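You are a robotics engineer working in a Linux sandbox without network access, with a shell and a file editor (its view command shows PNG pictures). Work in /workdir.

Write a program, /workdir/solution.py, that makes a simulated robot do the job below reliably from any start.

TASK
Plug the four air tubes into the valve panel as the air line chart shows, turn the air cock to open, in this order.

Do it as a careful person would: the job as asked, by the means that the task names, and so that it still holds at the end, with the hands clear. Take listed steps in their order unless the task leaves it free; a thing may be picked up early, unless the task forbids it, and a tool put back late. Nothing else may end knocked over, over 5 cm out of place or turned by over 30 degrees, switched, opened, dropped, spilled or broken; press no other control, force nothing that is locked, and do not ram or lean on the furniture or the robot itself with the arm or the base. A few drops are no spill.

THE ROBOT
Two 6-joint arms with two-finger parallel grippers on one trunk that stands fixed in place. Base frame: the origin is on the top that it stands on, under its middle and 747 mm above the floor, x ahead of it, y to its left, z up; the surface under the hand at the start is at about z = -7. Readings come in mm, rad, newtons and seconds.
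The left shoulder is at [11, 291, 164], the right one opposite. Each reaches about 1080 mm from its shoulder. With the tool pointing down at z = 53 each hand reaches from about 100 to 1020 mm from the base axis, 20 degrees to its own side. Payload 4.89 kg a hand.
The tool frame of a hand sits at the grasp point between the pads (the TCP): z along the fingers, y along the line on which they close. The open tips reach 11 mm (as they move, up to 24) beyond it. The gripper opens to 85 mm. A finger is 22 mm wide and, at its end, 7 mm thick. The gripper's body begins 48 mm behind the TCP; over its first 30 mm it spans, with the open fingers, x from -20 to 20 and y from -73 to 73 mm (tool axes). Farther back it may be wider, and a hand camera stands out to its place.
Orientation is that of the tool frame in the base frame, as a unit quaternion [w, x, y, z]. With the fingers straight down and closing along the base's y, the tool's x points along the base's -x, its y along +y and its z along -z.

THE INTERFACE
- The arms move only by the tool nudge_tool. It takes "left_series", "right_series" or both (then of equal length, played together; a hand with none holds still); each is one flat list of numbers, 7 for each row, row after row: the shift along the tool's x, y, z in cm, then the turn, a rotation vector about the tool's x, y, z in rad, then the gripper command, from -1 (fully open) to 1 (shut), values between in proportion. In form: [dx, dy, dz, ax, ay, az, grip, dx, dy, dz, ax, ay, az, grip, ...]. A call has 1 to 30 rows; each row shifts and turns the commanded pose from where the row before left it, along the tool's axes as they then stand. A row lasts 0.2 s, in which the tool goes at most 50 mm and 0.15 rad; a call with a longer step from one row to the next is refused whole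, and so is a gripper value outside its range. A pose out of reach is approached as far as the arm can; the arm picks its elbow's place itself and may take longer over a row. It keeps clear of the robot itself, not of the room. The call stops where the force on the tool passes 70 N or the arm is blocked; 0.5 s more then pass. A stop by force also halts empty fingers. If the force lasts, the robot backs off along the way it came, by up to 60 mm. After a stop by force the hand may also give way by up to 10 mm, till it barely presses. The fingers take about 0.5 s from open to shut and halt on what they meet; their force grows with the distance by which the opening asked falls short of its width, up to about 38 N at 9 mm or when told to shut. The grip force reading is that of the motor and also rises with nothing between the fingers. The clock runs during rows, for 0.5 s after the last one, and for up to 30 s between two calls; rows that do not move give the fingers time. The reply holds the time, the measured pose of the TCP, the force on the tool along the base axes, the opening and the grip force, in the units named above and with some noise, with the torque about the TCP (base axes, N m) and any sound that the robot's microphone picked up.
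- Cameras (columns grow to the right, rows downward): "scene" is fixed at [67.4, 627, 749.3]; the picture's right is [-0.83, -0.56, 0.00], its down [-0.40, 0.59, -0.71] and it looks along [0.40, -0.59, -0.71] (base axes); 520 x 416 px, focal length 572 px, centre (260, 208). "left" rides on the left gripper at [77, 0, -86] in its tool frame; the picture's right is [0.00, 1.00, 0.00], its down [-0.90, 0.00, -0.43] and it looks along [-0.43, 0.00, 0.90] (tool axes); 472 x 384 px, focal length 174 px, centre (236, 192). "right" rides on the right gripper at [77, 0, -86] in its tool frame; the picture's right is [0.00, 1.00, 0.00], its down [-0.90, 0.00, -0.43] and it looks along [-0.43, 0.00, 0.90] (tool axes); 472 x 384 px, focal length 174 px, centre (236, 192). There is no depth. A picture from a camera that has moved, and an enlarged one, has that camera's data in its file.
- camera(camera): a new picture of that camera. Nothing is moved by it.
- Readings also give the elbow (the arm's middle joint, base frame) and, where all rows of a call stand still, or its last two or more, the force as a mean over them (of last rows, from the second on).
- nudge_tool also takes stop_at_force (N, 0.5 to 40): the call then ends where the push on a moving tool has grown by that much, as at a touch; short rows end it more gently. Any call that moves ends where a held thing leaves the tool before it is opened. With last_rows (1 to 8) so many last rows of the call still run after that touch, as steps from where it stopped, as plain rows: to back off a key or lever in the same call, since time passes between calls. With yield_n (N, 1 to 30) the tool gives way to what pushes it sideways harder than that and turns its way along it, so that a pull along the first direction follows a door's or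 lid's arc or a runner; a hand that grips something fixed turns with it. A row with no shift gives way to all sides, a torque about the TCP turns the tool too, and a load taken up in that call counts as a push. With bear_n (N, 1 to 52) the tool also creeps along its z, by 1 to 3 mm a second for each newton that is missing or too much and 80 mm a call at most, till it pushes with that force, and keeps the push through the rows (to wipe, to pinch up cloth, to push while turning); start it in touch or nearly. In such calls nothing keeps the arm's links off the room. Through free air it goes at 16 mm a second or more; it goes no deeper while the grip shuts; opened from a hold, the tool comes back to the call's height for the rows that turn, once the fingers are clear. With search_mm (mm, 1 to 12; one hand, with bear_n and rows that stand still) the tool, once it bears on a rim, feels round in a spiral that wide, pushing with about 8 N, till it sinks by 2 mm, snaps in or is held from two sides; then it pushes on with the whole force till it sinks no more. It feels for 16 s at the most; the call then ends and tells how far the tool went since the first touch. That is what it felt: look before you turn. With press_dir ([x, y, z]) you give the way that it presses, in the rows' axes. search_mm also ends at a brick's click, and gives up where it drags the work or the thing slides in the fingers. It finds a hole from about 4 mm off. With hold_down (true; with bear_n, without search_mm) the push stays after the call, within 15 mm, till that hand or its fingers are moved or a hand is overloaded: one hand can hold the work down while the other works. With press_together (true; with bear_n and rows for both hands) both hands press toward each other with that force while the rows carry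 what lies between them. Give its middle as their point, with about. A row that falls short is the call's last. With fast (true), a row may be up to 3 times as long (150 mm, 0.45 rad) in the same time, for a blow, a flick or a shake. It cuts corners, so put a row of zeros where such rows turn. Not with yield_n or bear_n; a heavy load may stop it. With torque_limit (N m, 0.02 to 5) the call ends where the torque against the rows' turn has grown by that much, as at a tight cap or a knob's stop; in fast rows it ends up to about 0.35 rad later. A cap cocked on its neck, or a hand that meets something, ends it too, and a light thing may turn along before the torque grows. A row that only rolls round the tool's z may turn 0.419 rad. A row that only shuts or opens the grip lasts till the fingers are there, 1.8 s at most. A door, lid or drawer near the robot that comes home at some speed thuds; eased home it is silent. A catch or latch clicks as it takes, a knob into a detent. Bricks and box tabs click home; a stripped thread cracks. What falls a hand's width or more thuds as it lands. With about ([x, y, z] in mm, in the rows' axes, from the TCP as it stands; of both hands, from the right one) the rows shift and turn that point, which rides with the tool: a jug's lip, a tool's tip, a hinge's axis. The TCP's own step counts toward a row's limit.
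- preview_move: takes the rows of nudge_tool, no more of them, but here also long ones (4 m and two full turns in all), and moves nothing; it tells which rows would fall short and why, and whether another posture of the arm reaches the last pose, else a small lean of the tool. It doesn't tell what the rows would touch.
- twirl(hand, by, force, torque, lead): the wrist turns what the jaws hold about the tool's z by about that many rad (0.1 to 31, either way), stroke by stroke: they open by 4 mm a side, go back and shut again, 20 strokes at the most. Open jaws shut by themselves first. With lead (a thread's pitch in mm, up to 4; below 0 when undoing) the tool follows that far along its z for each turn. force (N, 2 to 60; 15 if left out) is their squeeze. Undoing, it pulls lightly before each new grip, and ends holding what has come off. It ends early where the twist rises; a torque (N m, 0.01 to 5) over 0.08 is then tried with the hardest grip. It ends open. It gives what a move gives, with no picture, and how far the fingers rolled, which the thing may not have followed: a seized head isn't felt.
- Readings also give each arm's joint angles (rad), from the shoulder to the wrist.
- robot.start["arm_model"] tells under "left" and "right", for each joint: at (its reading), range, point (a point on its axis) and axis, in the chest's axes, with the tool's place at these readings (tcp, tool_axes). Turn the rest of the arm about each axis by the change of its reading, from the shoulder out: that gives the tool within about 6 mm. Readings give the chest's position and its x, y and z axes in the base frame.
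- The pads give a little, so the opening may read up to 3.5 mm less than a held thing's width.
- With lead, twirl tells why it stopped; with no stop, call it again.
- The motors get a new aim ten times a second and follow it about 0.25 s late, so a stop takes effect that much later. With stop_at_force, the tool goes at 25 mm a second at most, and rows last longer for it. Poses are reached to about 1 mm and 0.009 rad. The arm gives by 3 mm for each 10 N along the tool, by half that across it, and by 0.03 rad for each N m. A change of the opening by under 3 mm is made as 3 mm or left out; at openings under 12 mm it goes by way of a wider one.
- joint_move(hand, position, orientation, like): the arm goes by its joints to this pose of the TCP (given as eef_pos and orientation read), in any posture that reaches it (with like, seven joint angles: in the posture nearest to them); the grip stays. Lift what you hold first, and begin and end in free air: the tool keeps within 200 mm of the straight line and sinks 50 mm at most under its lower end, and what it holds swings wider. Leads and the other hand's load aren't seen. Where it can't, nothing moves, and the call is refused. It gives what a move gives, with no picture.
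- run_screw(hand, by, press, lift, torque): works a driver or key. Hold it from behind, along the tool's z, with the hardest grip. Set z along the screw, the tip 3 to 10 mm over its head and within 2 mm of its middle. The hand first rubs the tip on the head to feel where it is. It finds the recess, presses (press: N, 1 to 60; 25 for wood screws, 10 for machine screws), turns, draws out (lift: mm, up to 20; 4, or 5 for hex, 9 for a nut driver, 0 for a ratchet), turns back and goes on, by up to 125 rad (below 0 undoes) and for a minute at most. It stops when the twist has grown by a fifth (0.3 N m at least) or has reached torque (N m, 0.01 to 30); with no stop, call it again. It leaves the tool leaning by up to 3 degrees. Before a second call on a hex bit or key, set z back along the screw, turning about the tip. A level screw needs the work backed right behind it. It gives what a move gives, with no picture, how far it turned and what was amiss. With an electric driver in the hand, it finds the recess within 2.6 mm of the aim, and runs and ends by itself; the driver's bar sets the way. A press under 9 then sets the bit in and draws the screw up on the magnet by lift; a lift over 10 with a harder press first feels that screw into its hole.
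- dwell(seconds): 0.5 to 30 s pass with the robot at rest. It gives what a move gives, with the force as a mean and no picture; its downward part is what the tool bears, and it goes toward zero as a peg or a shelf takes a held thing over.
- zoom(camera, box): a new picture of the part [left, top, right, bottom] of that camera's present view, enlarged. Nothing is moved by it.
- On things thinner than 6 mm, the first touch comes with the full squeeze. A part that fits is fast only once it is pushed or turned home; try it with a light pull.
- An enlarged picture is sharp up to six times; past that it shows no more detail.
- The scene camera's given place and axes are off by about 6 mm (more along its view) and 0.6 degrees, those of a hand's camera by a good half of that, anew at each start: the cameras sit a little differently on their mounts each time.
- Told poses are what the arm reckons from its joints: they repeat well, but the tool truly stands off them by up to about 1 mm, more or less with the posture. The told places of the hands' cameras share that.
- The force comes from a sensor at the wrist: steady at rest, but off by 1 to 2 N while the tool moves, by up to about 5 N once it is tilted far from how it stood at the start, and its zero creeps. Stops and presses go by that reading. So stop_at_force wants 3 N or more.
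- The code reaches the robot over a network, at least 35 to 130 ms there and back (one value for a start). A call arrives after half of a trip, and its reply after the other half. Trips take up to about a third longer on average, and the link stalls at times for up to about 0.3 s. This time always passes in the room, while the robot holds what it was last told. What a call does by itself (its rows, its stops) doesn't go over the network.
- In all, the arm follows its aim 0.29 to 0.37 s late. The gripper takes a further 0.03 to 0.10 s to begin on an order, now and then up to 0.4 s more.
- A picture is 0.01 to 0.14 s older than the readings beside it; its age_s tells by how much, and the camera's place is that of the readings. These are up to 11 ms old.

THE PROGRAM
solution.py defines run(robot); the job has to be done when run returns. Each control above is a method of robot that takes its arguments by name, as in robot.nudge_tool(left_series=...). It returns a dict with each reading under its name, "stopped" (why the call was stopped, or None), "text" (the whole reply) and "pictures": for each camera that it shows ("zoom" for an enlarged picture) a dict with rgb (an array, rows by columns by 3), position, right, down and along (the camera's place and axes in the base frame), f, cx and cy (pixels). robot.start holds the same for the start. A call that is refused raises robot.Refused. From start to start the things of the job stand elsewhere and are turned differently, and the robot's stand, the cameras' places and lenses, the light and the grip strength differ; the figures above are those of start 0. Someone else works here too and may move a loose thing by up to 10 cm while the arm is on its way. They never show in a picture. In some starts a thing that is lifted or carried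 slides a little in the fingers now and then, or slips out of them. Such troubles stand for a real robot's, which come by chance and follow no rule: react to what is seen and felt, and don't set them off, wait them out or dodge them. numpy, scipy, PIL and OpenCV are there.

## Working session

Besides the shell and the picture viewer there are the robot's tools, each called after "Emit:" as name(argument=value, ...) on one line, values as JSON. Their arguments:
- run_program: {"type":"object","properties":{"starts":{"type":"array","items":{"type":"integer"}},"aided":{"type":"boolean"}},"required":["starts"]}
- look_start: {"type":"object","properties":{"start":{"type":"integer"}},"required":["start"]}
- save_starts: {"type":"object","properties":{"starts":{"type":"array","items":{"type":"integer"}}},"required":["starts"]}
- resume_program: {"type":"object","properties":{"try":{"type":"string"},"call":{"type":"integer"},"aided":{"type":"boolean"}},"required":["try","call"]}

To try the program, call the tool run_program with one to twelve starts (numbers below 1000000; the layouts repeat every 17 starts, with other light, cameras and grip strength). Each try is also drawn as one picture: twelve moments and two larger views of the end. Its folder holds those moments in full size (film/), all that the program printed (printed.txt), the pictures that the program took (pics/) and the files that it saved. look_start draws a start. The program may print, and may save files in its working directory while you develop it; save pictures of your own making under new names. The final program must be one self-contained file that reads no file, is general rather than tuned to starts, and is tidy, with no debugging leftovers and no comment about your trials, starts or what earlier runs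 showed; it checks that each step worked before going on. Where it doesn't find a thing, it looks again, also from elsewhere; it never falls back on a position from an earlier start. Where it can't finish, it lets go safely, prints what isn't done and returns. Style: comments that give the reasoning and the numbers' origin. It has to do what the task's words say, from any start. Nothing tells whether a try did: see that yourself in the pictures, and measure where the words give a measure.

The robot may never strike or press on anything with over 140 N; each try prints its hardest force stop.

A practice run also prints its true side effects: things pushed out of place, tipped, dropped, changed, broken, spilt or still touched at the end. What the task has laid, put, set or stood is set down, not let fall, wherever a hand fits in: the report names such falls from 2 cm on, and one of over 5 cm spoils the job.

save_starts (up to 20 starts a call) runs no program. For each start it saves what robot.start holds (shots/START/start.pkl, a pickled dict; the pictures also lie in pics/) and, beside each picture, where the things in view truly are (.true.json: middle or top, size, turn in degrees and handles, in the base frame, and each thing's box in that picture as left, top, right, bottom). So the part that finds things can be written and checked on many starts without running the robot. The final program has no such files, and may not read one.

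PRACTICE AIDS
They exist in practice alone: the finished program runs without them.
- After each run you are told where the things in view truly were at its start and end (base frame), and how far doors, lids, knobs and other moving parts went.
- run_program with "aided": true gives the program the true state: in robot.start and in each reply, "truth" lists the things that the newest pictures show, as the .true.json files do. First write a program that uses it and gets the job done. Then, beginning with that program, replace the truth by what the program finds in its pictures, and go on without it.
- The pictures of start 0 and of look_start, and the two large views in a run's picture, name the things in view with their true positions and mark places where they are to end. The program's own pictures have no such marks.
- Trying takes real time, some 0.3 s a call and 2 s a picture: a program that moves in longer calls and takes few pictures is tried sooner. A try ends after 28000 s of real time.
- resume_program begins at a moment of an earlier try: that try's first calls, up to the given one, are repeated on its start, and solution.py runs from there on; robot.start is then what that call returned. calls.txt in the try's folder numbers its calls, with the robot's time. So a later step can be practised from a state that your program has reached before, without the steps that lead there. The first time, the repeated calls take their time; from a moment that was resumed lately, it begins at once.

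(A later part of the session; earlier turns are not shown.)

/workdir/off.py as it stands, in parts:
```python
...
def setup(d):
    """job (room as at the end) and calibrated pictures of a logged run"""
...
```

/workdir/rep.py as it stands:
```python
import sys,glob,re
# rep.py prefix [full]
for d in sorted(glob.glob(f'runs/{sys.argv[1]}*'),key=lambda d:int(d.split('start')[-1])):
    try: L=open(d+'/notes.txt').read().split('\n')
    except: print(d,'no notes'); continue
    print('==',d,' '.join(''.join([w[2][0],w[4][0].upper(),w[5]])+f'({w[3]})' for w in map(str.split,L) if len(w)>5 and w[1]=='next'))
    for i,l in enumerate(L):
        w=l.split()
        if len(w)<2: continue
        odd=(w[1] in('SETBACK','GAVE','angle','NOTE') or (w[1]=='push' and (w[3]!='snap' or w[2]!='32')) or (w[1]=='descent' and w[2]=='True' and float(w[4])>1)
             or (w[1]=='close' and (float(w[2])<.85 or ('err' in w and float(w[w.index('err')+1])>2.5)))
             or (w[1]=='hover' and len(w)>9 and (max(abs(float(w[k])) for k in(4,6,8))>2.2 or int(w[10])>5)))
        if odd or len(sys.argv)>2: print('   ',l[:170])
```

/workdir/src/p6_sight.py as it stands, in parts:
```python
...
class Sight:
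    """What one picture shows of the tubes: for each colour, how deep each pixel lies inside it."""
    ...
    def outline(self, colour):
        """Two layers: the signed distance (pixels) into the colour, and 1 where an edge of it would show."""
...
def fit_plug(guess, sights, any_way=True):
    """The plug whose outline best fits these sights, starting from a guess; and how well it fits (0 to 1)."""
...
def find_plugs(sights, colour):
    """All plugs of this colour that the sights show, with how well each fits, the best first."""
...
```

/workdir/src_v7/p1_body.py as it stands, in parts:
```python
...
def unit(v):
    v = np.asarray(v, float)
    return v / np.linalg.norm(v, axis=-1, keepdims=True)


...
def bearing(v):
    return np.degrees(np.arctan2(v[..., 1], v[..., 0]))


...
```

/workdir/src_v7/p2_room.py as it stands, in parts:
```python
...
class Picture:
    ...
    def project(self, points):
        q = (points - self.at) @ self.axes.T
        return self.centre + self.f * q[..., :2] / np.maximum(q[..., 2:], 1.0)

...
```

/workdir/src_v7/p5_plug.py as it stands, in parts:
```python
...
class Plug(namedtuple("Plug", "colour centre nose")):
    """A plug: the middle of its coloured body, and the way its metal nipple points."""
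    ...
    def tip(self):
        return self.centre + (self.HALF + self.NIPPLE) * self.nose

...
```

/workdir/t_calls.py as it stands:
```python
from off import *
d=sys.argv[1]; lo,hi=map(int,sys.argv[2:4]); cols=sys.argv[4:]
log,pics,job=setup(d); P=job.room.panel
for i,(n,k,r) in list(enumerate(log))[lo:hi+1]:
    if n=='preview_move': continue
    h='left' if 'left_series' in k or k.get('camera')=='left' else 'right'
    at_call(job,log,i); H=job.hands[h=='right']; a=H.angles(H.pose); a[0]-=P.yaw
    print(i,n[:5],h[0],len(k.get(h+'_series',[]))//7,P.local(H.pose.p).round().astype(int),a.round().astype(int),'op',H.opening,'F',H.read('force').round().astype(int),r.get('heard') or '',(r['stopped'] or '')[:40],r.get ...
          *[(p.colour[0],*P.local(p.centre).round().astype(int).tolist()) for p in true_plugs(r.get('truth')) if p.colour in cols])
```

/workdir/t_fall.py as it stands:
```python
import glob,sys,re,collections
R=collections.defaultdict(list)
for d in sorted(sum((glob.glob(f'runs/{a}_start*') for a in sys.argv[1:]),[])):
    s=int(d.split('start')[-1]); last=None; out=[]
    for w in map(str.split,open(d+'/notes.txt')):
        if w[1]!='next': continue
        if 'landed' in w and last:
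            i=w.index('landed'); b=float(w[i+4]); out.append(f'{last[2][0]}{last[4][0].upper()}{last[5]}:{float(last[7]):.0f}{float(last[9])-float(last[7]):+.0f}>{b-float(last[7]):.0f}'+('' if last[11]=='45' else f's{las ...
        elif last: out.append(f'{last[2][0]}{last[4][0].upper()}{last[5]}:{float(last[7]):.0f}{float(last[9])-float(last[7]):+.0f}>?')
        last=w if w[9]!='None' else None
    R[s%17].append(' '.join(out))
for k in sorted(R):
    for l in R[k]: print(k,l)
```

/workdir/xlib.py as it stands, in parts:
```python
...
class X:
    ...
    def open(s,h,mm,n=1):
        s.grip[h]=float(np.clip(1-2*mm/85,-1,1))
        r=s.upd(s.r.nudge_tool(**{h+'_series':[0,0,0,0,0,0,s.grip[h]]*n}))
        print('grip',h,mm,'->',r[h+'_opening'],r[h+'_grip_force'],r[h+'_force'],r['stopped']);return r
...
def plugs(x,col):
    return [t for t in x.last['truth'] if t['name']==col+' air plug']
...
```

Emit:
run_program(starts=[1054,1055,1057,1058,1059,1063,1065,1082,1066,1067,1068,1070])

```text
start 1054: the program ran to its end; ended at 558 s after 315 calls; force stops 0; side effects: none; picture: runs/043_start1054/film.png
truly, at the start (base frame, mm): blue air tube middle [402.0, 107.0, -2.0]; blue air plug middle [393.0, 307.0, -1.0], turned 7.0 degrees; blue air plug middle [370.0, -90.0, 0.0], turned -177.0 degrees; yellow air tube middle [404.0, -102.0, -3.0]; yellow air plug middle [399.0, 96.0, -1.0], turned -147.0 degrees; yellow air plug middle [457.0, -292.0, -1.0], turned 18.0 degrees; red air tube middle [457.0, 65.0, -3.0]; red air plug middle [491.0, 262.0, -1.0], turned 162.0 degrees; red air plug middle [458.0, -135.0, -1.0], turned -6.0 degrees; green air tube middle [492.0, -2.0, -3.0]; green air plug middle [490.0, 199.0, -1.0],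 turned 175.0 degrees; green air plug middle [497.0, -202.0, -1.0], turned -8.0 degrees; air cock middle [263.0, -229.0, 37.0], turned to 0.0 degrees (shut 0.0, open 90.0); air line chart middle [630.0, 104.0, 118.0], turned -95.0 degrees
truly, at the end (base frame, mm): blue air tube middle [255.0, 29.0, 149.0]; blue air plug middle [235.0, 99.0, 51.0], turned 154.0 degrees; blue air plug middle [252.0, -67.0, 51.0], turned -61.0 degrees; yellow air tube middle [248.0, 141.0, 150.0]; yellow air plug middle [237.0, 64.0, 51.0], turned -164.0 degrees; yellow air plug middle [243.0, 234.0, 51.0], turned 42.0 degrees; red air tube middle [262.0, -70.0, 145.0]; red air plug middle [238.0, 30.0, 51.0], turned -114.0 degrees; red air plug middle [254.0, -138.0, 51.0], turned 39.0 degrees; green air tube middle [244.0, 89.0, 151.0]; green air plug middle [245.0, 162.0, 51.0], turned 141.0 degrees; green air plug middle [239.0, -4.0, 51.0], turned -21.0 degrees; air cock middle [292.0, -256.0, 37.0], turned to 90.0 degrees (shut 0.0, open 90.0)
truly, parts that move: air cock turns from 0 (shut) to 90 (open) degrees: 0 at the start, 0 to 90 on the way, 90 at the end
real time 796 cpu 67

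start 1055: the program ran to its end; ended at 553 s after 306 calls; force stops 0; side effects: none; picture: runs/043_start1055/film.png
truly, at the start (base frame, mm): blue air tube middle [383.0, -87.0, 2.0]; blue air plug middle [372.0, 114.0, 5.0], turned -174.0 degrees; blue air plug middle [371.0, -288.0, 5.0], turned -6.0 degrees; yellow air tube middle [339.0, -10.0, 2.0]; yellow air plug middle [357.0, 190.0, 5.0], turned -1.0 degrees; yellow air plug middle [298.0, -204.0, 5.0], turned 176.0 degrees; red air tube middle [397.0, -65.0, 4.0]; red air plug middle [463.0, 126.0, 5.0], turned -20.0 degrees; red air plug middle [327.0, -254.0, 5.0], turned 159.0 degrees; green air tube middle [550.0, 16.0, 2.0]; green air plug middle [569.0, 214.0, 5.0], turned -177.0 degrees; green air plug middle [485.0, -174.0, 5.0], turned -26.0 degrees; air cock middle [201.0, -233.0, 44.0], turned to 0.0 degrees (shut 0.0, open 90.0); air line chart middle [641.0, -72.0, 132.0], turned -105.0 degrees
truly, at the end (base frame, mm): blue air tube middle [270.0, 29.0, 149.0]; blue air plug middle [258.0, 100.0, 58.0], turned 132.0 degrees; blue air plug middle [232.0, -69.0, 58.0], turned -65.0 degrees; yellow air tube middle [273.0, 157.0, 158.0]; yellow air plug middle [300.0, 232.0, 58.0], turned 121.0 degrees; yellow air plug middle [250.0, 65.0, 58.0], turned -56.0 degrees; red air tube middle [246.0, -46.0, 155.0]; red air plug middle [216.0, -141.0, 58.0], turned 147.0 degrees; red air plug middle [242.0, 31.0, 58.0], turned -86.0 degrees; green air tube middle [287.0, 83.0, 152.0]; green air plug middle [284.0, 160.0, 58.0], turned 112.0 degrees; green air plug middle [235.0, -4.0, 58.0], turned -100.0 degrees; air cock middle [223.0, -268.0, 44.0], turned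 to 90.0 degrees (shut 0.0, open 90.0)
truly, parts that move: air cock turns from 0 (shut) to 90 (open) degrees: 0 at the start, 0 to 90 on the way, 90 at the end
real time 711 cpu 56

start 1057: the program ran to its end; ended at 725 s after 457 calls; force stops 0; side effects: none; picture: runs/043_start1057/film.png
truly, at the start (base frame, mm): blue air tube middle [286.0, 105.0, 0.0]; blue air plug middle [234.0, 298.0, 3.0], turned 4.0 degrees; blue air plug middle [359.0, -83.0, 3.0], turned -157.0 degrees; yellow air tube middle [442.0, 30.0, 0.0]; yellow air plug middle [362.0, 215.0, 3.0], turned -156.0 degrees; yellow air plug middle [515.0, -158.0, 3.0], turned 28.0 degrees; red air tube middle [342.0, 69.0, 0.0]; red air plug middle [294.0, 266.0, 3.0], turned -167.0 degrees; red air plug middle [391.0, -126.0, 3.0], turned 14.0 degrees; green air tube middle [539.0, -1.0, 4.0]; green air plug middle [435.0, 151.0, 3.0], turned -130.0 degrees; green air plug middle [696.0, -100.0, 4.0], turned 23.0 degrees; air cock middle [279.0, -207.0, 42.0], turned to 0.0 degrees (shut 0.0, open 90.0); air line chart middle [599.0, 180.0, 140.0], turned -77.0 degrees
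truly, at the end (base frame, mm): blue air tube middle [234.0, 11.0, 135.0]; blue air plug middle [187.0, 114.0, 56.0], turned -95.0 degrees; blue air plug middle [236.0, -48.0, 56.0], turned 42.0 degrees; yellow air tube middle [181.0, 173.0, 156.0]; yellow air plug middle [195.0, 81.0, 56.0], turned 154.0 degrees; yellow air plug middle [167.0, 251.0, 56.0], turned -30.0 degrees; red air tube middle [246.0, -49.0, 150.0]; red air plug middle [202.0, 46.0, 56.0], turned -117.0 degrees; red air plug middle [252.0, -118.0, 56.0], turned 60.0 degrees; green air tube middle [212.0, 112.0, 148.0]; green air plug middle [210.0, 12.0, 56.0], turned 150.0 degrees; green air plug middle [183.0, 179.0, 56.0], turned -62.0 degrees; air cock middle [314.0, -229.0, 42.0], turned to 90.0 degrees (shut 0.0, open 90.0)
truly, parts that move: air cock turns from 0 (shut) to 90 (open) degrees: 0 at the start, 0 to 90 on the way, 90 at the end
real time 1003 cpu 54

start 1058: the program ran to its end; ended at 698 s after 419 calls; force stops 0; side effects: none; picture: runs/043_start1058/film.png
truly, at the start (base frame, mm): blue air tube middle [408.0, 144.0, -3.0]; blue air plug middle [379.0, 343.0, 0.0], turned 9.0 degrees; blue air plug middle [409.0, -57.0, 0.0], turned 171.0 degrees; yellow air tube middle [416.0, 84.0, -1.0]; yellow air plug middle [356.0, 270.0, 0.0], turned 8.0 degrees; yellow air plug middle [409.0, -114.0, 0.0], turned 169.0 degrees; red air tube middle [450.0, 83.0, -3.0]; red air plug middle [400.0, 277.0, 0.0], turned -160.0 degrees; red air plug middle [478.0, -117.0, 0.0], turned 5.0 degrees; green air tube middle [508.0, 125.0, -3.0]; green air plug middle [456.0, 320.0, 0.0], turned -159.0 degrees; green air plug middle [533.0, -74.0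, 0.0], turned 2.0 degrees; air cock middle [294.0, -175.0, 39.0], turned to 0.0 degrees (shut 0.0, open 90.0); air line chart middle [638.0, 224.0, 126.0], turned -81.0 degrees
truly, at the end (base frame, mm): blue air tube middle [265.0, 92.0, 146.0]; blue air plug middle [230.0, 156.0, 53.0], turned 150.0 degrees; blue air plug middle [266.0, -11.0, 53.0], turned -50.0 degrees; yellow air tube middle [231.0, 206.0, 155.0]; yellow air plug middle [222.0, 295.0, 53.0], turned 171.0 degrees; yellow air plug middle [235.0, 121.0, 54.0], turned -39.0 degrees; red air tube middle [273.0, -12.0, 149.0]; red air plug middle [240.0, 86.0, 54.0], turned -128.0 degrees; red air plug middle [275.0, -84.0, 53.0], turned 55.0 degrees; green air tube middle [238.0, 146.0, 153.0]; green air plug middle [245.0, 52.0, 54.0], turned 123.0 degrees; green air plug middle [232.0, 222.0, 53.0], turned -29.0 degrees; air cock middle [328.0, -200.0, 39.0], turned to 90.0 degrees (shut 0.0, open 90.0)
truly, parts that move: air cock turns from 0 (shut) to 90 (open) degrees: 0 at the start, 0 to 90 on the way, 90 at the end
real time 976 cpu 70

start 1059: the program ran to its end; ended at 585 s after 325 calls; force stops 0; side effects: none; picture: runs/043_start1059/film.png
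truly, at the start (base frame, mm): blue air tube middle [368.0, 35.0, 1.0]; blue air plug middle [387.0, 236.0, 4.0], turned -179.0 degrees; blue air plug middle [357.0, -165.0, 4.0], turned -4.0 degrees; yellow air tube middle [489.0, 62.0, 1.0]; yellow air plug middle [472.0, 263.0, 4.0], turned -173.0 degrees; yellow air plug middle [471.0, -134.0, 4.0], turned -23.0 degrees; red air tube middle [506.0, 114.0, 1.0]; red air plug middle [502.0, 316.0, 4.0], turned -180.0 degrees; red air plug middle [506.0, -88.0, 4.0], turned -11.0 degrees; green air tube middle [531.0, -58.0, 1.0]; green air plug middle [547.0, 142.0, 4.0], turned -179.0 degrees; green air plug middle [475.0, -251.0, 4.0], turned -25.0 degrees; air cock middle [258.0, -229.0, 43.0], turned to 0.0 degrees (shut 0.0, open 90.0); air line chart middle [649.0, 63.0, 123.0], turned -94.0 degrees
truly, at the end (base frame, mm): blue air tube middle [284.0, 37.0, 150.0]; blue air plug middle [259.0, 108.0, 57.0], turned 151.0 degrees; blue air plug middle [262.0, -63.0, 57.0], turned -82.0 degrees; yellow air tube middle [284.0, 162.0, 155.0]; yellow air plug middle [257.0, 73.0, 57.0], turned 137.0 degrees; yellow air plug middle [279.0, 246.0, 57.0], turned 20.0 degrees; red air tube middle [278.0, -70.0, 145.0]; red air plug middle [255.0, 38.0, 57.0], turned -172.0 degrees; red air plug middle [257.0, -136.0, 57.0], turned 41.0 degrees; green air tube middle [273.0, 101.0, 152.0]; green air plug middle [253.0, 3.0, 57.0], turned 120.0 degrees; green air plug middle [275.0, 172.0, 57.0], turned -33.0 degrees; air cock middle [286.0, -260.0, 43.0], turned to 90.0 degrees (shut 0.0, open 90.0)
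truly, parts that move: air cock turns from 0 (shut) to 90 (open) degrees: 0 at the start, 0 to 90 on the way, 90 at the end
real time 813 cpu 54

start 1063: the program ran to its end; ended at 535 s after 312 calls; force stops 0; side effects: none; picture: runs/043_start1063/film.png
truly, at the start (base frame, mm): blue air tube middle [393.0, -70.0, -4.0]; blue air plug middle [327.0, 102.0, -2.0], turned -121.0 degrees; blue air plug middle [387.0, -264.0, -2.0], turned -24.0 degrees; yellow air tube middle [336.0, 40.0, -5.0]; yellow air plug middle [334.0, 242.0, -3.0], turned -173.0 degrees; yellow air plug middle [315.0, -161.0, -3.0], turned -6.0 degrees; red air tube middle [377.0, 149.0, -5.0]; red air plug middle [310.0, 338.0, -3.0], turned -154.0 degrees; red air plug middle [411.0, -50.0, -3.0], turned 5.0 degrees; green air tube middle [424.0, 55.0, -5.0]; green air plug middle [424.0, 256.0, -3.0], turned -9.0 degrees; green air plug middle [468.0, -140.0, -3.0], turned -160.0 degrees; air cock middle [264.0, -253.0, 37.0], turned to 0.0 degrees (shut 0.0, open 90.0); air line chart middle [575.0, 117.0, 125.0], turned -76.0 degrees
truly, at the end (base frame, mm): blue air tube middle [214.0, -37.0, 81.0]; blue air plug middle [181.0, 81.0, 52.0], turned 144.0 degrees; blue air plug middle [226.0, -88.0, 52.0], turned 88.0 degrees; yellow air tube middle [174.0, 141.0, 152.0]; yellow air plug middle [188.0, 46.0, 52.0], turned 153.0 degrees; yellow air plug middle [166.0, 222.0, 52.0], turned 1.0 degrees; red air tube middle [246.0, -99.0, 124.0]; red air plug middle [240.0, -161.0, 52.0], turned -139.0 degrees; red air plug middle [194.0, 10.0, 52.0], turned 36.0 degrees; green air tube middle [211.0, 81.0, 144.0]; green air plug middle [202.0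, -25.0, 52.0], turned 150.0 degrees; green air plug middle [180.0, 148.0, 52.0], turned -40.0 degrees; air cock middle [299.0, -277.0, 37.0], turned to 90.0 degrees (shut 0.0, open 90.0)
truly, parts that move: air cock turns from 0 (shut) to 90 (open) degrees: 0 at the start, 0 to 90 on the way, 90 at the end
real time 715 cpu 55

start 1065: the program ran to its end; ended at 609 s after 347 calls; force stops 0; side effects: none; picture: runs/043_start1065/film.png
truly, at the start (base frame, mm): blue air tube middle [186.0, 109.0, 4.0]; blue air plug middle [302.0, -57.0, 7.0], turned -147.0 degrees; yellow air tube middle [326.0, -7.0, 6.0]; yellow air plug middle [254.0, 179.0, 7.0], turned 8.0 degrees; yellow air plug middle [440.0, -171.0, 7.0], turned -137.0 degrees; red air tube middle [264.0, 82.0, 4.0]; red air plug middle [138.0, 240.0, 7.0], turned 127.0 degrees; red air plug middle [405.0, -62.0, 7.0], turned 151.0 degrees; green air tube middle [251.0, 147.0, 5.0]; green air plug middle [142.0, 317.0, 7.0], turned -144.0 degrees; green air plug middle [339.0, -34.0, 7.0], turned 1.0 degrees; air cock middle [275.0, -239.0, 46.0], turned to 0.0 degrees (shut 0.0, open 90.0); air line chart middle [444.0, 224.0, 141.0], turned -59.0 degrees
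truly, at the end (base frame, mm): blue air tube middle [136.0, -33.0, 162.0]; blue air plug middle [181.0, -98.0, 61.0], turned -102.0 degrees; blue air plug middle [82.0, 43.0, 61.0], turned 83.0 degrees; yellow air tube middle [85.0, 85.0, 152.0]; yellow air plug middle [100.0, 12.0, 61.0], turned -85.0 degrees; yellow air plug middle [18.0, 168.0, 61.0], turned 22.0 degrees; red air tube middle [188.0, -93.0, 157.0]; red air plug middle [220.0, -162.0, 61.0], turned -114.0 degrees; red air plug middle [118.0, -18.0, 61.0], turned 76.0 degrees; green air tube middle [122.0, 18.0, 152.0]; green air plug middle [137.0, -49.0, 61.0], turned -141.0 degrees; green air plug middle [57.0, 105.0, 61.0], turned 108.0 degrees; air cock middle [315.0, -249.0, 46.0], turned to 90.0 degrees (shut 0.0, open 90.0)
truly, parts that move: air cock turns from 0 (shut) to 90 (open) degrees: 0 at the start, 0 to 90 on the way, 90 at the end
real time 842 cpu 74

start 1082: the program ran to its end; ended at 645 s after 362 calls; force stops 0; side effects: none; picture: runs/043_start1082/film.png
truly, at the start (base frame, mm): blue air tube middle [186.0, 109.0, 4.0]; blue air plug middle [65.0, 271.0, 7.0], turned 37.0 degrees; blue air plug middle [302.0, -57.0, 7.0], turned -147.0 degrees; yellow air tube middle [326.0, -7.0, 6.0]; yellow air plug middle [254.0, 179.0, 7.0], turned 8.0 degrees; yellow air plug middle [440.0, -171.0, 7.0], turned -137.0 degrees; red air tube middle [264.0, 82.0, 4.0]; red air plug middle [138.0, 240.0, 7.0], turned 127.0 degrees; red air plug middle [405.0, -62.0, 7.0], turned 151.0 degrees; green air tube middle [251.0, 147.0, 5.0]; green air plug middle [142.0, 317.0, 7.0], turned -144.0 degrees; green air plug middle [339.0, -34.0, 7.0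], turned 1.0 degrees; air cock middle [275.0, -239.0, 46.0], turned to 0.0 degrees (shut 0.0, open 90.0); air line chart middle [444.0, 224.0, 141.0], turned -59.0 degrees
truly, at the end (base frame, mm): blue air tube middle [146.0, -35.0, 158.0]; blue air plug middle [81.0, 43.0, 61.0], turned -96.0 degrees; blue air plug middle [181.0, -98.0, 61.0], turned 72.0 degrees; yellow air tube middle [89.0, 76.0, 142.0]; yellow air plug middle [99.0, 12.0, 61.0], turned -85.0 degrees; yellow air plug middle [19.0, 168.0, 61.0], turned 12.0 degrees; red air tube middle [198.0, -89.0, 152.0]; red air plug middle [119.0, -18.0, 61.0], turned -102.0 degrees; red air plug middle [220.0, -162.0, 61.0], turned 81.0 degrees; green air tube middle [124.0, 30.0, 154.0]; green air plug middle [137.0, -48.0, 61.0], turned -140.0 degrees; green air plug middle [58.0, 105.0, 61.0], turned 94.0 degrees; air cock middle [315.0, -249.0, 46.0], turned to 90.0 degrees (shut 0.0, open 90.0)
truly, parts that move: air cock turns from 0 (shut) to 90 (open) degrees: 0 at the start, 0 to 90 on the way, 90 at the end
real time 946 cpu 62

start 1066: the program ran to its end; ended at 639 s after 388 calls; force stops 0; side effects: none; picture: runs/043_start1066/film.png
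truly, at the start (base frame, mm): blue air tube middle [272.0, 190.0, -4.0]; blue air plug middle [256.0, 389.0, -1.0], turned -5.0 degrees; blue air plug middle [332.0, 1.0, -1.0], turned -146.0 degrees; yellow air tube middle [456.0, 67.0, -4.0]; yellow air plug middle [338.0, 227.0, -1.0], turned -122.0 degrees; yellow air plug middle [562.0, -102.0, -1.0], turned 25.0 degrees; red air tube middle [385.0, 172.0, -1.0]; red air plug middle [367.0, 372.0, -1.0], turned 7.0 degrees; red air plug middle [392.0, -29.0, -1.0], turned 179.0 degrees; green air tube middle [497.0, 64.0, -1.0]; green air plug middle [402.0, 236.0, -1.0], turned -161.0 degrees; green air plug middle [618.0, -89.0, 0.0], turned -70.0 degrees; air cock middle [276.0, -156.0, 36.0], turned to 0.0 degrees (shut 0.0, open 90.0); air line chart middle [583.0, 226.0, 127.0], turned -81.0 degrees
truly, at the end (base frame, mm): blue air tube middle [223.0, 88.0, 150.0]; blue air plug middle [239.0, -1.0, 50.0], turned 121.0 degrees; blue air plug middle [195.0, 156.0, 50.0], turned -32.0 degrees; yellow air tube middle [192.0, 216.0, 150.0]; yellow air plug middle [202.0, 123.0, 50.0], turned 144.0 degrees; yellow air plug middle [180.0, 288.0, 50.0], turned -71.0 degrees; red air tube middle [251.0, -17.0, 127.0]; red air plug middle [208.0, 90.0, 50.0], turned -114.0 degrees; red air plug middle [253.0, -70.0, 50.0], turned 30.0 degrees; green air tube middle [227.0, 129.0, 144.0]; green air plug middle [193.0, 219.0, 50.0], turned -3.0 degrees; green air plug middle [215.0, 57.0, 50.0], turned -2.0 degrees; air cock middle [309.0, -178.0, 36.0], turned to 90.0 degrees (shut 0.0, open 90.0)
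truly, parts that move: air cock turns from 0 (shut) to 90 (open) degrees: 0 at the start, 0 to 90 on the way, 90 at the end
real time 913 cpu 48

start 1067: the program ran to its end; ended at 661 s after 379 calls; force stops 0; side effects: none; picture: runs/043_start1067/film.png
truly, at the start (base frame, mm): blue air tube middle [311.0, 215.0, 0.0]; blue air plug middle [230.0, 399.0, 0.0], turned -157.0 degrees; blue air plug middle [399.0, 34.0, 1.0], turned 25.0 degrees; yellow air tube middle [315.0, 109.0, -2.0]; yellow air plug middle [306.0, 309.0, 0.0], turned -4.0 degrees; yellow air plug middle [349.0, -89.0, 0.0], turned -163.0 degrees; red air tube middle [448.0, 32.0, -2.0]; red air plug middle [430.0, 232.0, 0.0], turned -174.0 degrees; red air plug middle [469.0, -168.0, 0.0], turned 7.0 degrees; green air tube middle [504.0, 128.0, -2.0]; green air plug middle [441.0, 318.0, 0.0], turned -153.0 degrees; green air plug middle [545.0, -67.0, 0.0], turned 4.0 degrees; air cock middle [269.0, -166.0, 38.0], turned to 0.0 degrees (shut 0.0, open 90.0); air line chart middle [630.0, 207.0, 118.0], turned -82.0 degrees
truly, at the end (base frame, mm): blue air tube middle [236.0, 53.0, 142.0]; blue air plug middle [207.0, 151.0, 51.0], turned -125.0 degrees; blue air plug middle [241.0, -9.0, 52.0], turned 73.0 degrees; yellow air tube middle [216.0, 204.0, 151.0]; yellow air plug middle [200.0, 284.0, 51.0], turned 145.0 degrees; yellow air plug middle [212.0, 118.0, 51.0], turned -33.0 degrees; red air tube middle [247.0, -10.0, 148.0]; red air plug middle [217.0, 84.0, 52.0], turned -129.0 degrees; red air plug middle [251.0, -79.0, 52.0], turned 56.0 degrees; green air tube middle [224.0, 137.0, 152.0]; green air plug middle [221.0, 51.0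, 51.0], turned 94.0 degrees; green air plug middle [210.0, 214.0, 51.0], turned 23.0 degrees; air cock middle [301.0, -190.0, 38.0], turned to 90.0 degrees (shut 0.0, open 90.0)
truly, parts that move: air cock turns from 0 (shut) to 90 (open) degrees: 0 at the start, 0 to 90 on the way, 90 at the end
real time 941 cpu 63

start 1068: the program ran to its end; ended at 575 s after 316 calls; force stops 0; side effects: none; picture: runs/043_start1068/film.png
truly, at the start (base frame, mm): blue air tube middle [353.0, -80.0, -5.0]; blue air plug middle [378.0, 120.0, -2.0], turned 177.0 degrees; blue air plug middle [309.0, -277.0, -2.0], turned -14.0 degrees; yellow air tube middle [397.0, -125.0, -2.0]; yellow air plug middle [445.0, 59.0, -2.0], turned -37.0 degrees; yellow air plug middle [431.0, -302.0, 0.0], turned -108.0 degrees; red air tube middle [452.0, 86.0, 2.0]; red air plug middle [509.0, 277.0, -2.0], turned 173.0 degrees; red air plug middle [423.0, -111.0, -2.0], turned -18.0 degrees; green air tube middle [430.0, -30.0, -4.0]; green air plug middle [460.0, 167.0, -2.0], turned -179.0 degrees; green air plug middle [362.0, -219.0, -2.0], turned -44.0 degrees; air cock middle [198.0, -243.0, 37.0], turned to 0.0 degrees (shut 0.0, open 90.0); air line chart middle [624.0, -26.0, 130.0], turned -99.0 degrees
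truly, at the end (base frame, mm): blue air tube middle [238.0, 22.0, 147.0]; blue air plug middle [215.0, -77.0, 52.0], turned 97.0 degrees; blue air plug middle [225.0, 93.0, 52.0], turned -35.0 degrees; yellow air tube middle [255.0, 167.0, 132.0]; yellow air plug middle [221.0, 58.0, 51.0], turned -165.0 degrees; yellow air plug middle [256.0, 228.0, 51.0], turned -67.0 degrees; red air tube middle [236.0, -45.0, 139.0]; red air plug middle [216.0, 23.0, 51.0], turned 125.0 degrees; red air plug middle [205.0, -150.0, 51.0], turned -84.0 degrees; green air tube middle [255.0, 87.0, 141.0]; green air plug middle [246.0, 155.0, 51.0], turned 131.0 degrees; green air plug middle [212.0, -12.0, 51.0], turned -49.0 degrees; air cock middle [224.0, -276.0, 37.0], turned to 90.0 degrees (shut 0.0, open 90.0)
truly, parts that move: air cock turns from 0 (shut) to 90 (open) degrees: 0 at the start, 0 to 90 on the way, 90 at the end
real time 807 cpu 53

start 1070: the program ran to its end; ended at 577 s after 331 calls; force stops 0; side effects: none; picture: runs/043_start1070/film.png
truly, at the start (base frame, mm): blue air tube middle [313.0, 110.0, 7.0]; blue air plug middle [316.0, 310.0, 5.0], turned -57.0 degrees; blue air plug middle [350.0, -86.0, 5.0], turned -123.0 degrees; yellow air tube middle [399.0, -57.0, 2.0]; yellow air plug middle [429.0, 141.0, 4.0], turned 175.0 degrees; yellow air plug middle [348.0, -252.0, 4.0], turned -17.0 degrees; red air tube middle [327.0, -11.0, 2.0]; red air plug middle [319.0, 190.0, 4.0], turned -178.0 degrees; red air plug middle [337.0, -213.0, 4.0], turned 3.0 degrees; green air tube middle [482.0, 51.0, 2.0]; green air plug middle [484.0, 252.0, 4.0], turned 138.0 degrees; green air plug middle [486.0, -151.0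, 4.0], turned 158.0 degrees; air cock middle [265.0, -198.0, 42.0], turned to 0.0 degrees (shut 0.0, open 90.0); air line chart middle [642.0, 57.0, 121.0], turned -86.0 degrees
truly, at the end (base frame, mm): blue air tube middle [259.0, 59.0, 155.0]; blue air plug middle [257.0, -37.0, 56.0], turned 129.0 degrees; blue air plug middle [243.0, 128.0, 56.0], turned -40.0 degrees; yellow air tube middle [247.0, 183.0, 156.0]; yellow air plug middle [244.0, 93.0, 57.0], turned 136.0 degrees; yellow air plug middle [253.0, 261.0, 56.0], turned -18.0 degrees; red air tube middle [269.0, -37.0, 151.0]; red air plug middle [258.0, -108.0, 56.0], turned -137.0 degrees; red air plug middle [244.0, 60.0, 56.0], turned 61.0 degrees; green air tube middle [247.0, 117.0, 156.0]; green air plug middle [254.0, 190.0, 56.0], turned 139.0 degrees; green air plug middle [245.0, 26.0, 56.0], turned -48.0 degrees; air cock middle [294.0, -226.0, 42.0], turned to 90.0 degrees (shut 0.0, open 90.0)
truly, parts that move: air cock turns from 0 (shut) to 90 (open) degrees: 0 at the start, 0 to 90 on the way, 90 at the end
real time 779 cpu 67
```

```bash
cd /workdir && cp -r src src_v8 && python rep.py 043 | grep -v "NOTE turn\|angle" | cut -c1-150; python t_fall.py 043
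```

```text
== runs/043_start1054 rLD(-1) rL3(-5) gRB(-1) gR4(0) bR1(-1) bLC(0) yLA(-3) yR2(0)
== runs/043_start1055 yR2(0) yRA(0) rR3(-2) rRD(0) bR1(0) bLC(0) gRB(-3) gR4(0)
== runs/043_start1057 rLD(0) rL3(0) rR~(-28) rL3(0) bLC(-2) bR1(0) yR2(-4) yRA(-3) gR4(-2) gLB(0) gLB(0)
    103 descent True False 2.8
    107 descent True False 2.9
    111 descent True False 2.9
    115 descent True False 2.9
    118 SETBACK the fingers find no room beside the red plug
    139 descent True False 2.5
    307 NOTE beside [ 445. -269.  -45.] 
    307 NOTE freeing [4, 8, 14, 16, 18] 2 1.0
    396 close 0.79 [ 2.1 -0.1  4.9] [0. 0.] 
    404 SETBACK the left hand did not arrive: it fell short
== runs/043_start1058 rLD(-1) rL3(-2) gRB(-2) gL~(-27) gR4(-1) yR2(-3) yL~(-26) yRA(-1) yRA(-1) bR1(-1) bR~(-24) bRC(-11)
    82 push 32 None [0.0, 1.7, -4.9] 7.3 1.2 -0.5 1 
    83 push 50 snap None 21.1 2.4 0.2 2 
    158 close 0.83 [ 0.4 14.5  3.1] [0. 0.] 
    158 SETBACK the green plug is not where it was seen
    186 push 32 None [-0.9, -1.4, -5.4] 5.7 1.2 1.8 1 ): it sank and bears a
    187 push 50 snap None 15.0 -0.4 1.8 0 
    272 push 32 None [0.5, 0.6, -8.6] 9.3 2.7 -1.4 2 ): it sank and bears a
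    273 push 50 None None 18.4 2.6 -1.7 1 
    277 push 52 None None 22.6 0.0 -1.9 1 
    278 SETBACK the yellow plug did not click into port A
== runs/043_start1059 gRB(-1) gR4(0) yR2(-1) yRA(0) rLD(-3) rL3(-5) bR1(-3) bLC(0)
    226 descent True False 2.7
    299 push 32 None [0.8, 0.8, -5.3] 8.5 -0.4 -1.0 1 : it sank and bears ag
    300 push 50 snap None 17.0 -0.7 -1.0 2 
== runs/043_start1063 rLD(0) rL3(0) bLC(-1) bL1(0) yR2(-3) yLA(-2) gRB(-3) gR4(-1)
== runs/043_start1065 bLC(-3) bL1(0) yL2(-19) yLA(-7) gL4(-7) gLB(-1) rLD(-3) rL~(-25) rL3(0)
    129 descent True True 4.0
    133 descent True True 4.0
    137 descent True True 3.9
== runs/043_start1066 rLD(-1) rL3(0) bR1(-4) bRC(0) yR2(-4) yR~(-41) yRA(-3) gL4(-2) gRB(0)
    267 NOTE beside [ 379. -282.  -45.] 
    267 NOTE freeing [44, 56, 76, 80, 86] 2 26.0
== runs/043_start1067 rLD(0) rL3(0) bLC(-1) bL1(0) gRB(-2) gR4(-2) gLB(0) yR2(-4) yRA(-1)
    211 SETBACK no loose plug was found where a hand can take it
    215 SETBACK no loose plug was found where a hand can take it
    223 SETBACK no loose plug was found where a hand can take it
== runs/043_start1068 bR1(-1) bLC(0) rR3(-2) rLD(0) gRB(0) gL4(0) yRA(0) yR2(-7)
    79 push 32 None [1.7, -2.1, -5.5] 9.7 2.3 0.4 1 
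    80 push 50 snap None 22.5 3.1 -0.4 2 
    82 NOTE held back 10 1 1 2.0
== runs/043_start1070 gRB(-1) gL4(0) yR2(-1) yRA(0) bR1(-2) bRC(0) rR3(-11) rLD(-5) rL3(0)
    191 descent True True 2.7
    249 SETBACK no room for the right hand at the red plug
== runs/043_start1082 bRC(-3) bL1(0) bR1(-1) yL2(-18) yLA(-7) gL4(-6) gLB(-1) rRD(0) rL3(0)
    109 push 32 None [3.8, 4.0, -17.8] 14.0 4.7 1.2 1 : it sank and bears ag
    113 push 50 None None 15.7 -0.7 0.4 1 
    117 push 52 None None 19.1 0.2 0.9 0 
    118 SETBACK the blue plug did not click into port 1
    175 descent True True 4.2
    249 NOTE held back 10 1 2 107.0
0 rLD:25-65>-70 gRB:-35+65>91 bR1:-35+65>87 yLA:35-65>-95
1 yR2:-35+65>83 rR3:-45+65>88 bR1:-35+65>91 gRB:-35+75>77s30
3 rLD:35-65>-87 bLC:35-65>-95 yR2:-35+65>90 gR4:-35+65>79
4 rLD:25-65>-72 gRB:-45+65>104 yR2:-35+65>104 bR1:-35+65>92
5 gRB:-35+65>91 yR2:-35+65>86 rLD:35-65>-89 bR1:-25+75>100s30
9 rLD:35-65>-90 bLC:35-65>-85 yR2:-35+65>96 gRB:-45+65>97
11 bLC:25-65>-92s53 yL2:35-65>-93s53 gL4:35-75>-106 rLD:35-75>-113s53
11 bRC:45-65>-99 yL2:35-65>-82s53 gL4:35-65>-102 rRD:35-65>-79
12 rLD:25-65>-85 bR1:-35+75>90s30 yR2:-35+65>80 gL4:35-65>-82
13 rLD:35-65>-85 bLC:35-65>-86 gRB:-45+65>? gR4:-35+65>76 yR2:-35+65>77s30
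14 bR1:-35+65>94 rR3:-35+65>84 gRB:-35+65>96 yRA:-35+65>104
16 gRB:-35+65>92 yR2:-35+65>95 bR1:-35+65>92 rR3:-35+75>? rLD:35-65>-79
```

View /workdir/runs/043_start1063/film.png

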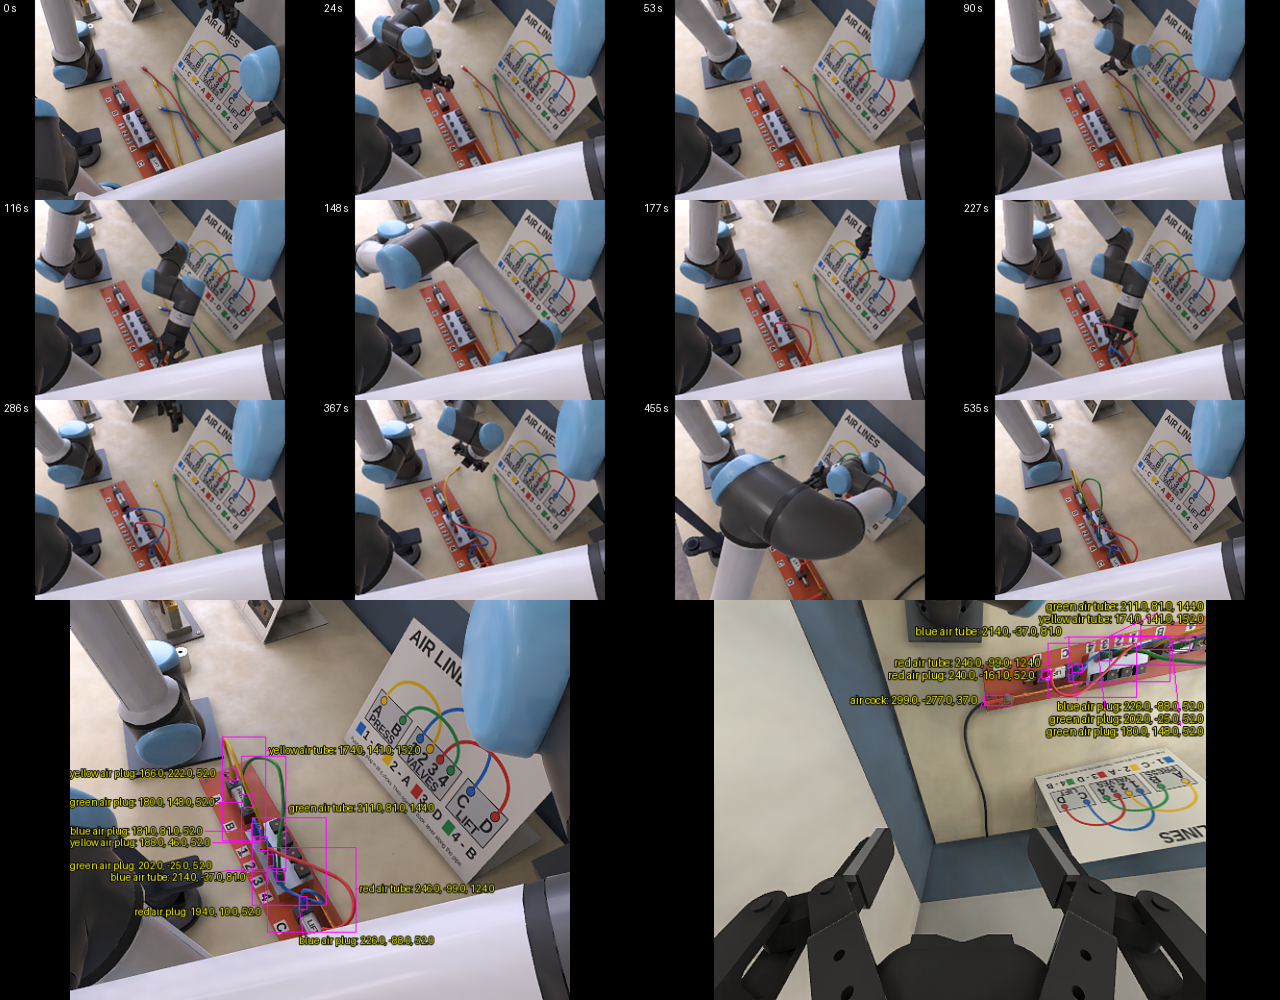

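```bash
cd /workdir && python t_calls.py 043_start1058 258 282 | cut -c1-130; grep -E "^(2[4-7][0-9]) " runs/043_start1058/notes.txt | cut -c1-170; echo; python t_calls.py 043_start1082 98 120 | cut -c1-130; grep -E "^(9[0-9]|10[0-9]) " runs/043_start1082/notes.txt | cut -c1-170; echo;  python t_calls.py 043_start1057 396 408 | cut -c1-130; grep -E "^(38[0-9]|39[0-9]) " runs/043_start1057/notes.txt | cut -c1-170
```

```text
258 nudge r 30 [202 145  91] [206  15 -30] op 85.2 F [-2  3  0]   437.4
259 zoom r 0 [202 145  91] [206  15 -30] op 85.2 F [-2  3  0]   None
261 nudge r 6 [211 236   2] [206  18   0] op 18.5 F [-2  1  1]   439.4
262 zoom r 0 [211 236   2] [206  18   0] op 18.5 F [-2  1  1]   None
263 nudge r 3 [202 235  -4] [196  20   0] op 18.5 F [-2  1  0]   440.9
264 nudge r 1 [202 236  -4] [195  19   0] op 18.5 F [-2  1  0]   441.8
265 nudge r 8 [202 236 -19] [196  20   0] op 18.5 F [-2  1  1]   444.0
266 nudge r 1 [202 236 -19] [196  20   0] op 13.5 F [-2  1  1]   445.1
267 nudge r 4 [202 236  31] [196  20   0] op 13.5 F [-3  1  0]   446.5
269 nudge r 11 [112 181  66] [175 -60   0] op 13.5 F [ 5  4 -1]   449.5
270 nudge r 7 [ 31 187  42] [175 -60   0] op 13.5 F [ 4  4 -1]   451.5
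271 nudge r 1 [ 32 188  43] [175 -60   0] op 13.5 F [ 4  3 -1]   452.4
272 nudge r 3 [ 33 188  28] [175 -58  -1] op 13.5 F [4 3 0]  stopped in row 3 (right hand): it sank a 461.1
273 nudge r 6 [ 34 188  19] [175 -59  -1] op 13.5 F [-2 -4 41]   463.0
274 nudge r 1 [ 34 188  19] [175 -59  -1] op 18.8 F [ 4  4 -1]   465.3
275 nudge r 1 [ 31 187  15] [175 -59   0] op 18.8 F [ 4  3 -1]   466.2
276 nudge r 1 [ 32 189  15] [175 -58   0] op 14.0 F [ 6  8 -1]   467.2
277 nudge r 9 [ 32 189  14] [175 -60   0] op 14.0 F [-2 -1 52]   469.7
278 nudge r 11 [ 29 189  33] [175 -58   0] op 13.5 F [2 2 2]   472.5
280 nudge r 2 [ 33 187  62] [175 -60   0] op 13.5 F [ 4  3 -1]   473.7
282 nudge r 4 [112 181  67] [175 -60   0] op 13.5 F [ 4  3 -1]   475.3
241 descent False False -0.5
254 seen [('y', 214, 237, 27)]
254 next yellow -1 right A swing 5.0 lay None slant 45 landed r 308 b 46 (lay None) nose 26 tilt 27 z 7
262 close 0.91 [-3.1  0.4  3.4] [0. 0.] 
265 descent False False 0.8
271 hover 
272 push 32 None [0.5, 0.6, -8.6] 9.3 2.7 -1.4 2 ): it sank and bears a
273 push 50 None None 18.4 2.6 -1.7 1 
277 push 52 None None 22.6 0.0 -1.9 1 
278 SETBACK the yellow plug did not click into port A

99 nudge l 8 [ 176 -350    2] [-205   23    0] op 18.2 F [ 0 -1  0]   148.8
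100 zoom l 0 [ 176 -350    2] [-205   23    0] op 18.2 F [ 0 -1  0]   None
101 nudge l 5 [ 178 -353   32] [-194    5    0] op 18.2 F [ 0 -1  1]   150.9
102 nudge l 4 [ 178 -354   -1] [-194    5    0] op 18.2 F [ 0 -1  1]   152.4
103 nudge l 8 [ 178 -354  -17] [-194    6    0] op 18.2 F [0 0 1]   154.7
104 nudge l 1 [ 178 -354  -16] [-194    6    0] op 14.1 F [ 0 -1  1]   155.8
105 nudge l 4 [ 178 -353   32] [-194    6    0] op 14.1 F [ 0 -2  1]   157.3
107 nudge l 18 [94 77 65] [-165  -45    0] op 14.1 F [ 1 -5  2]   161.7
108 nudge l 7 [18 56 42] [-165  -45    0] op 14.1 F [ 2 -4  2]   163.8
109 nudge l 3 [23 57 22] [-165  -46    1] op 13.7 F [ 3 -4  4]  stopped in row 3 (left hand): it sank an 171.2
110 nudge l 1 [23 57 22] [-165  -46    1] op 18.6 F [ 2 -3  3]   172.4
111 nudge l 1 [17 56 29] [-165  -45    0] op 18.6 F [ 2 -4  2]   173.3
112 nudge l 1 [17 56 29] [-165  -45    0] op 13.7 F [ 1 -4  2]   174.4
113 nudge l 6 [18 56 20] [-165  -46    0] op 13.7 F [-5  3 50]   176.3
114 nudge l 1 [18 56 20] [-165  -46    0] op 18.2 F [ 2 -4  3]   178.3
115 nudge l 1 [17 57 18] [-165  -43    0] op 18.2 F [ 2 -4  2]   179.2
116 nudge l 1 [17 56 18] [-165  -43    0] op 14.4 F [ 5 -5  5]   180.5
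117 nudge l 9 [18 56 17] [-165  -45    0] op 14.4 F [-5  8 54]   183.0
118 nudge l 10 [16 57 43] [-165  -43    0] op 13.7 F [ 2 -4  2]   185.7
120 nudge l 1 [17 56 56] [-165  -45    0] op 13.7 F [ 1 -4  2]   186.7
92 seen [('b', 180, -352, 22)]
92 next blue 0 left 1 swing 15.0 lay None slant 45 landed r 294 b -54 (lay -20.0) nose -24 tilt 22 z 7
100 close 0.86 [-2.3 -2.6  6.5] [0. 0.] 
103 descent False False -0.1
108 hover 
109 push 32 None [3.8, 4.0, -17.8] 14.0 4.7 1.2 1 : it sank and bears ag

396 zoom l 0 [187 129   5] [-127   22    0] op 18.0 F [0 0 1]   None
397 nudge l 4 [192 133   1] [-118   11    0] op 18.0 F [0 0 0]   616.9
398 nudge l 1 [191 132   1] [-118   11    0] op 18.0 F [0 0 0]   617.8
399 nudge l 9 [191 131 -16] [-118   11    0] op 18.0 F [0 0 0]   620.2
400 nudge l 1 [191 131 -16] [-118   11    0] op 13.2 F [0 0 0]   621.3
401 nudge l 4 [191 131  35] [-118   11    0] op 13.2 F [ 0  0 -1]   622.8
403 nudge l 10 [105 143  67] [-165  -45    0] op 13.2 F [ 1 -1 -1]   625.5
404 nudge l 7 [ 27 121  46] [-165  -46    0] op 12.8 F [-3 -2 15]   627.6
406 nudge l 10 [192 132  32] [-118   12    0] op 9.6 F [0 0 0]   630.4
407 nudge l 10 [192 132  -3] [-118   11    0] op 9.6 F [0 0 0]  stopped in row 9 (left hand): the force  632.8
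408 nudge l 1 [192 132  -3] [-118   11    0] op 22.4 F [0 0 0]   634.3
388 seen [('g', 190, 134, 23)]
388 next green 0 left B swing 15.0 lay None slant 45 landed r 265 b 44 (lay 30.0) nose 53 tilt 23 z 9
396 close 0.79 [ 2.1 -0.1  4.9] [0. 0.] 
399 descent False False -1.3
```

```bash
cd /workdir && cat > t_cl.py <<'EOF'
# t_cl.py run:call ... : redo the close fit that ended at this call, and draw it
from off import *
def redo(d,call):
    log,pics,job=setup(d); room=job.room; N=[l.split() for l in open(f'runs/{d}/notes.txt')]
    for w in N:
        if int(w[0])>call: break
        if w[1]=='next': port,col,sc=w[5],w[2],int(w[0])
        if w[1]=='push' and w[3]=='snap': room.seated[port]=col
    S=[Sight(p,room) for p in [p for p in pics if p.call<=sc][-4:]]; C=[Sight(p,room) for p in [p for p in pics if sc<p.call<=call][-2:]]
    guess=min((p for p,_ in find_plugs(S,col)),key=lambda p:np.linalg.norm(p.centre-C[-1].picture.tool.p))
    return job,guess,C
def draw(s,plugs):
    im=s.picture.rgb.copy(); k=2; im=cv2.resize(im,None,fx=k,fy=k)
    cs,_=cv2.findContours((s.outline(plugs[0].colour)[...,0]>0).astype(np.uint8),cv2.RETR_LIST,cv2.CHAIN_APPROX_NONE); cv2.drawContours(im,[c*k for c in cs],-1,(0,0,0),1)
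    for plug,c in zip(plugs,((255,0,255),(0,255,255))):
        view=plug.centre-s.picture.at; ac=unit(np.cross(plug.nose,view)); b=np.cross(ac,plug.nose)*-np.sign(view@plug.nose); a,si,o=Plug.OUTLINE.T[...,None]
        for q in s.picture.project(plug.centre+a*plug.nose+si*ac+o*b): cv2.circle(im,tuple((q*k+.5).round().astype(int)),3,c,-1)
        cv2.drawMarker(im,tuple((s.picture.project(plug.tip)*k).round().astype(int)),c,cv2.MARKER_CROSS,20,2)
    m=(s.picture.project(plugs[0].centre)*k); r=42*k*s.picture.f/np.linalg.norm(plugs[0].centre-s.picture.at)
    return cv2.resize(cv2.getRectSubPix(im,(int(2*r),)*2,tuple(m)),(300,300),interpolation=cv2.INTER_AREA)
if __name__=='__main__':
    ims=[]
    for a in sys.argv[1:]:
        d,call=a.split(':'); job,guess,C=redo(d,int(call)); T=job.room.table
        F=[fit_plug(guess,C,any_way=False)]+find_plugs(C,guess.colour)[:1]
        print(a,len(C),[f'fit {f:.2f} z {p.centre[2]-T:.1f} tipz {p.tip[2]-T:.1f} tilt {p.tilt:.0f} b {bearing(p.nose):.0f}' for p,f in [(guess,0)]+F])
        ims+=[draw(s,[p for p,_ in F]) for s in (C*2)[:2]]
    while len(ims)%4: ims.append(ims[0]*0)
    cv2.imwrite('v/a.png',np.vstack([np.hstack(ims[i:i+4]) for i in range(0,len(ims),4)])[...,::-1])
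EOF
python t_cl.py 043_start1058:262 043_start1082:100 043_start1057:396 043_start1058:158
```

```text
043_start1058:262 2 ['fit 0.00 z 6.7 tipz -3.7 tilt 27 b 34', 'fit -0.00 z 6.7 tipz 6.7 tilt 0 b -54', 'fit 0.91 z 10.0 tipz 5.7 tilt 11 b 24']
043_start1082:100 2 ['fit 0.00 z 6.7 tipz -2.2 tilt 22 b 7', 'fit 0.88 z 12.5 tipz 2.7 tilt 25 b 6', 'fit 0.89 z 12.4 tipz 2.6 tilt 25 b 6']
043_start1057:396 2 ['fit 0.00 z 9.0 tipz 0.1 tilt 23 b 66', 'fit 0.78 z 12.4 tipz 5.5 tilt 17 b 63', 'fit 0.81 z 14.0 tipz 1.1 tilt 34 b 75']
043_start1058:158 2 ['fit 0.00 z 9.9 tipz 12.4 tilt -6 b 19', 'fit 0.43 z 9.3 tipz -12.3 tilt 69 b 12', 'fit 0.90 z 13.5 tipz -6.3 tilt 58 b 24']
```

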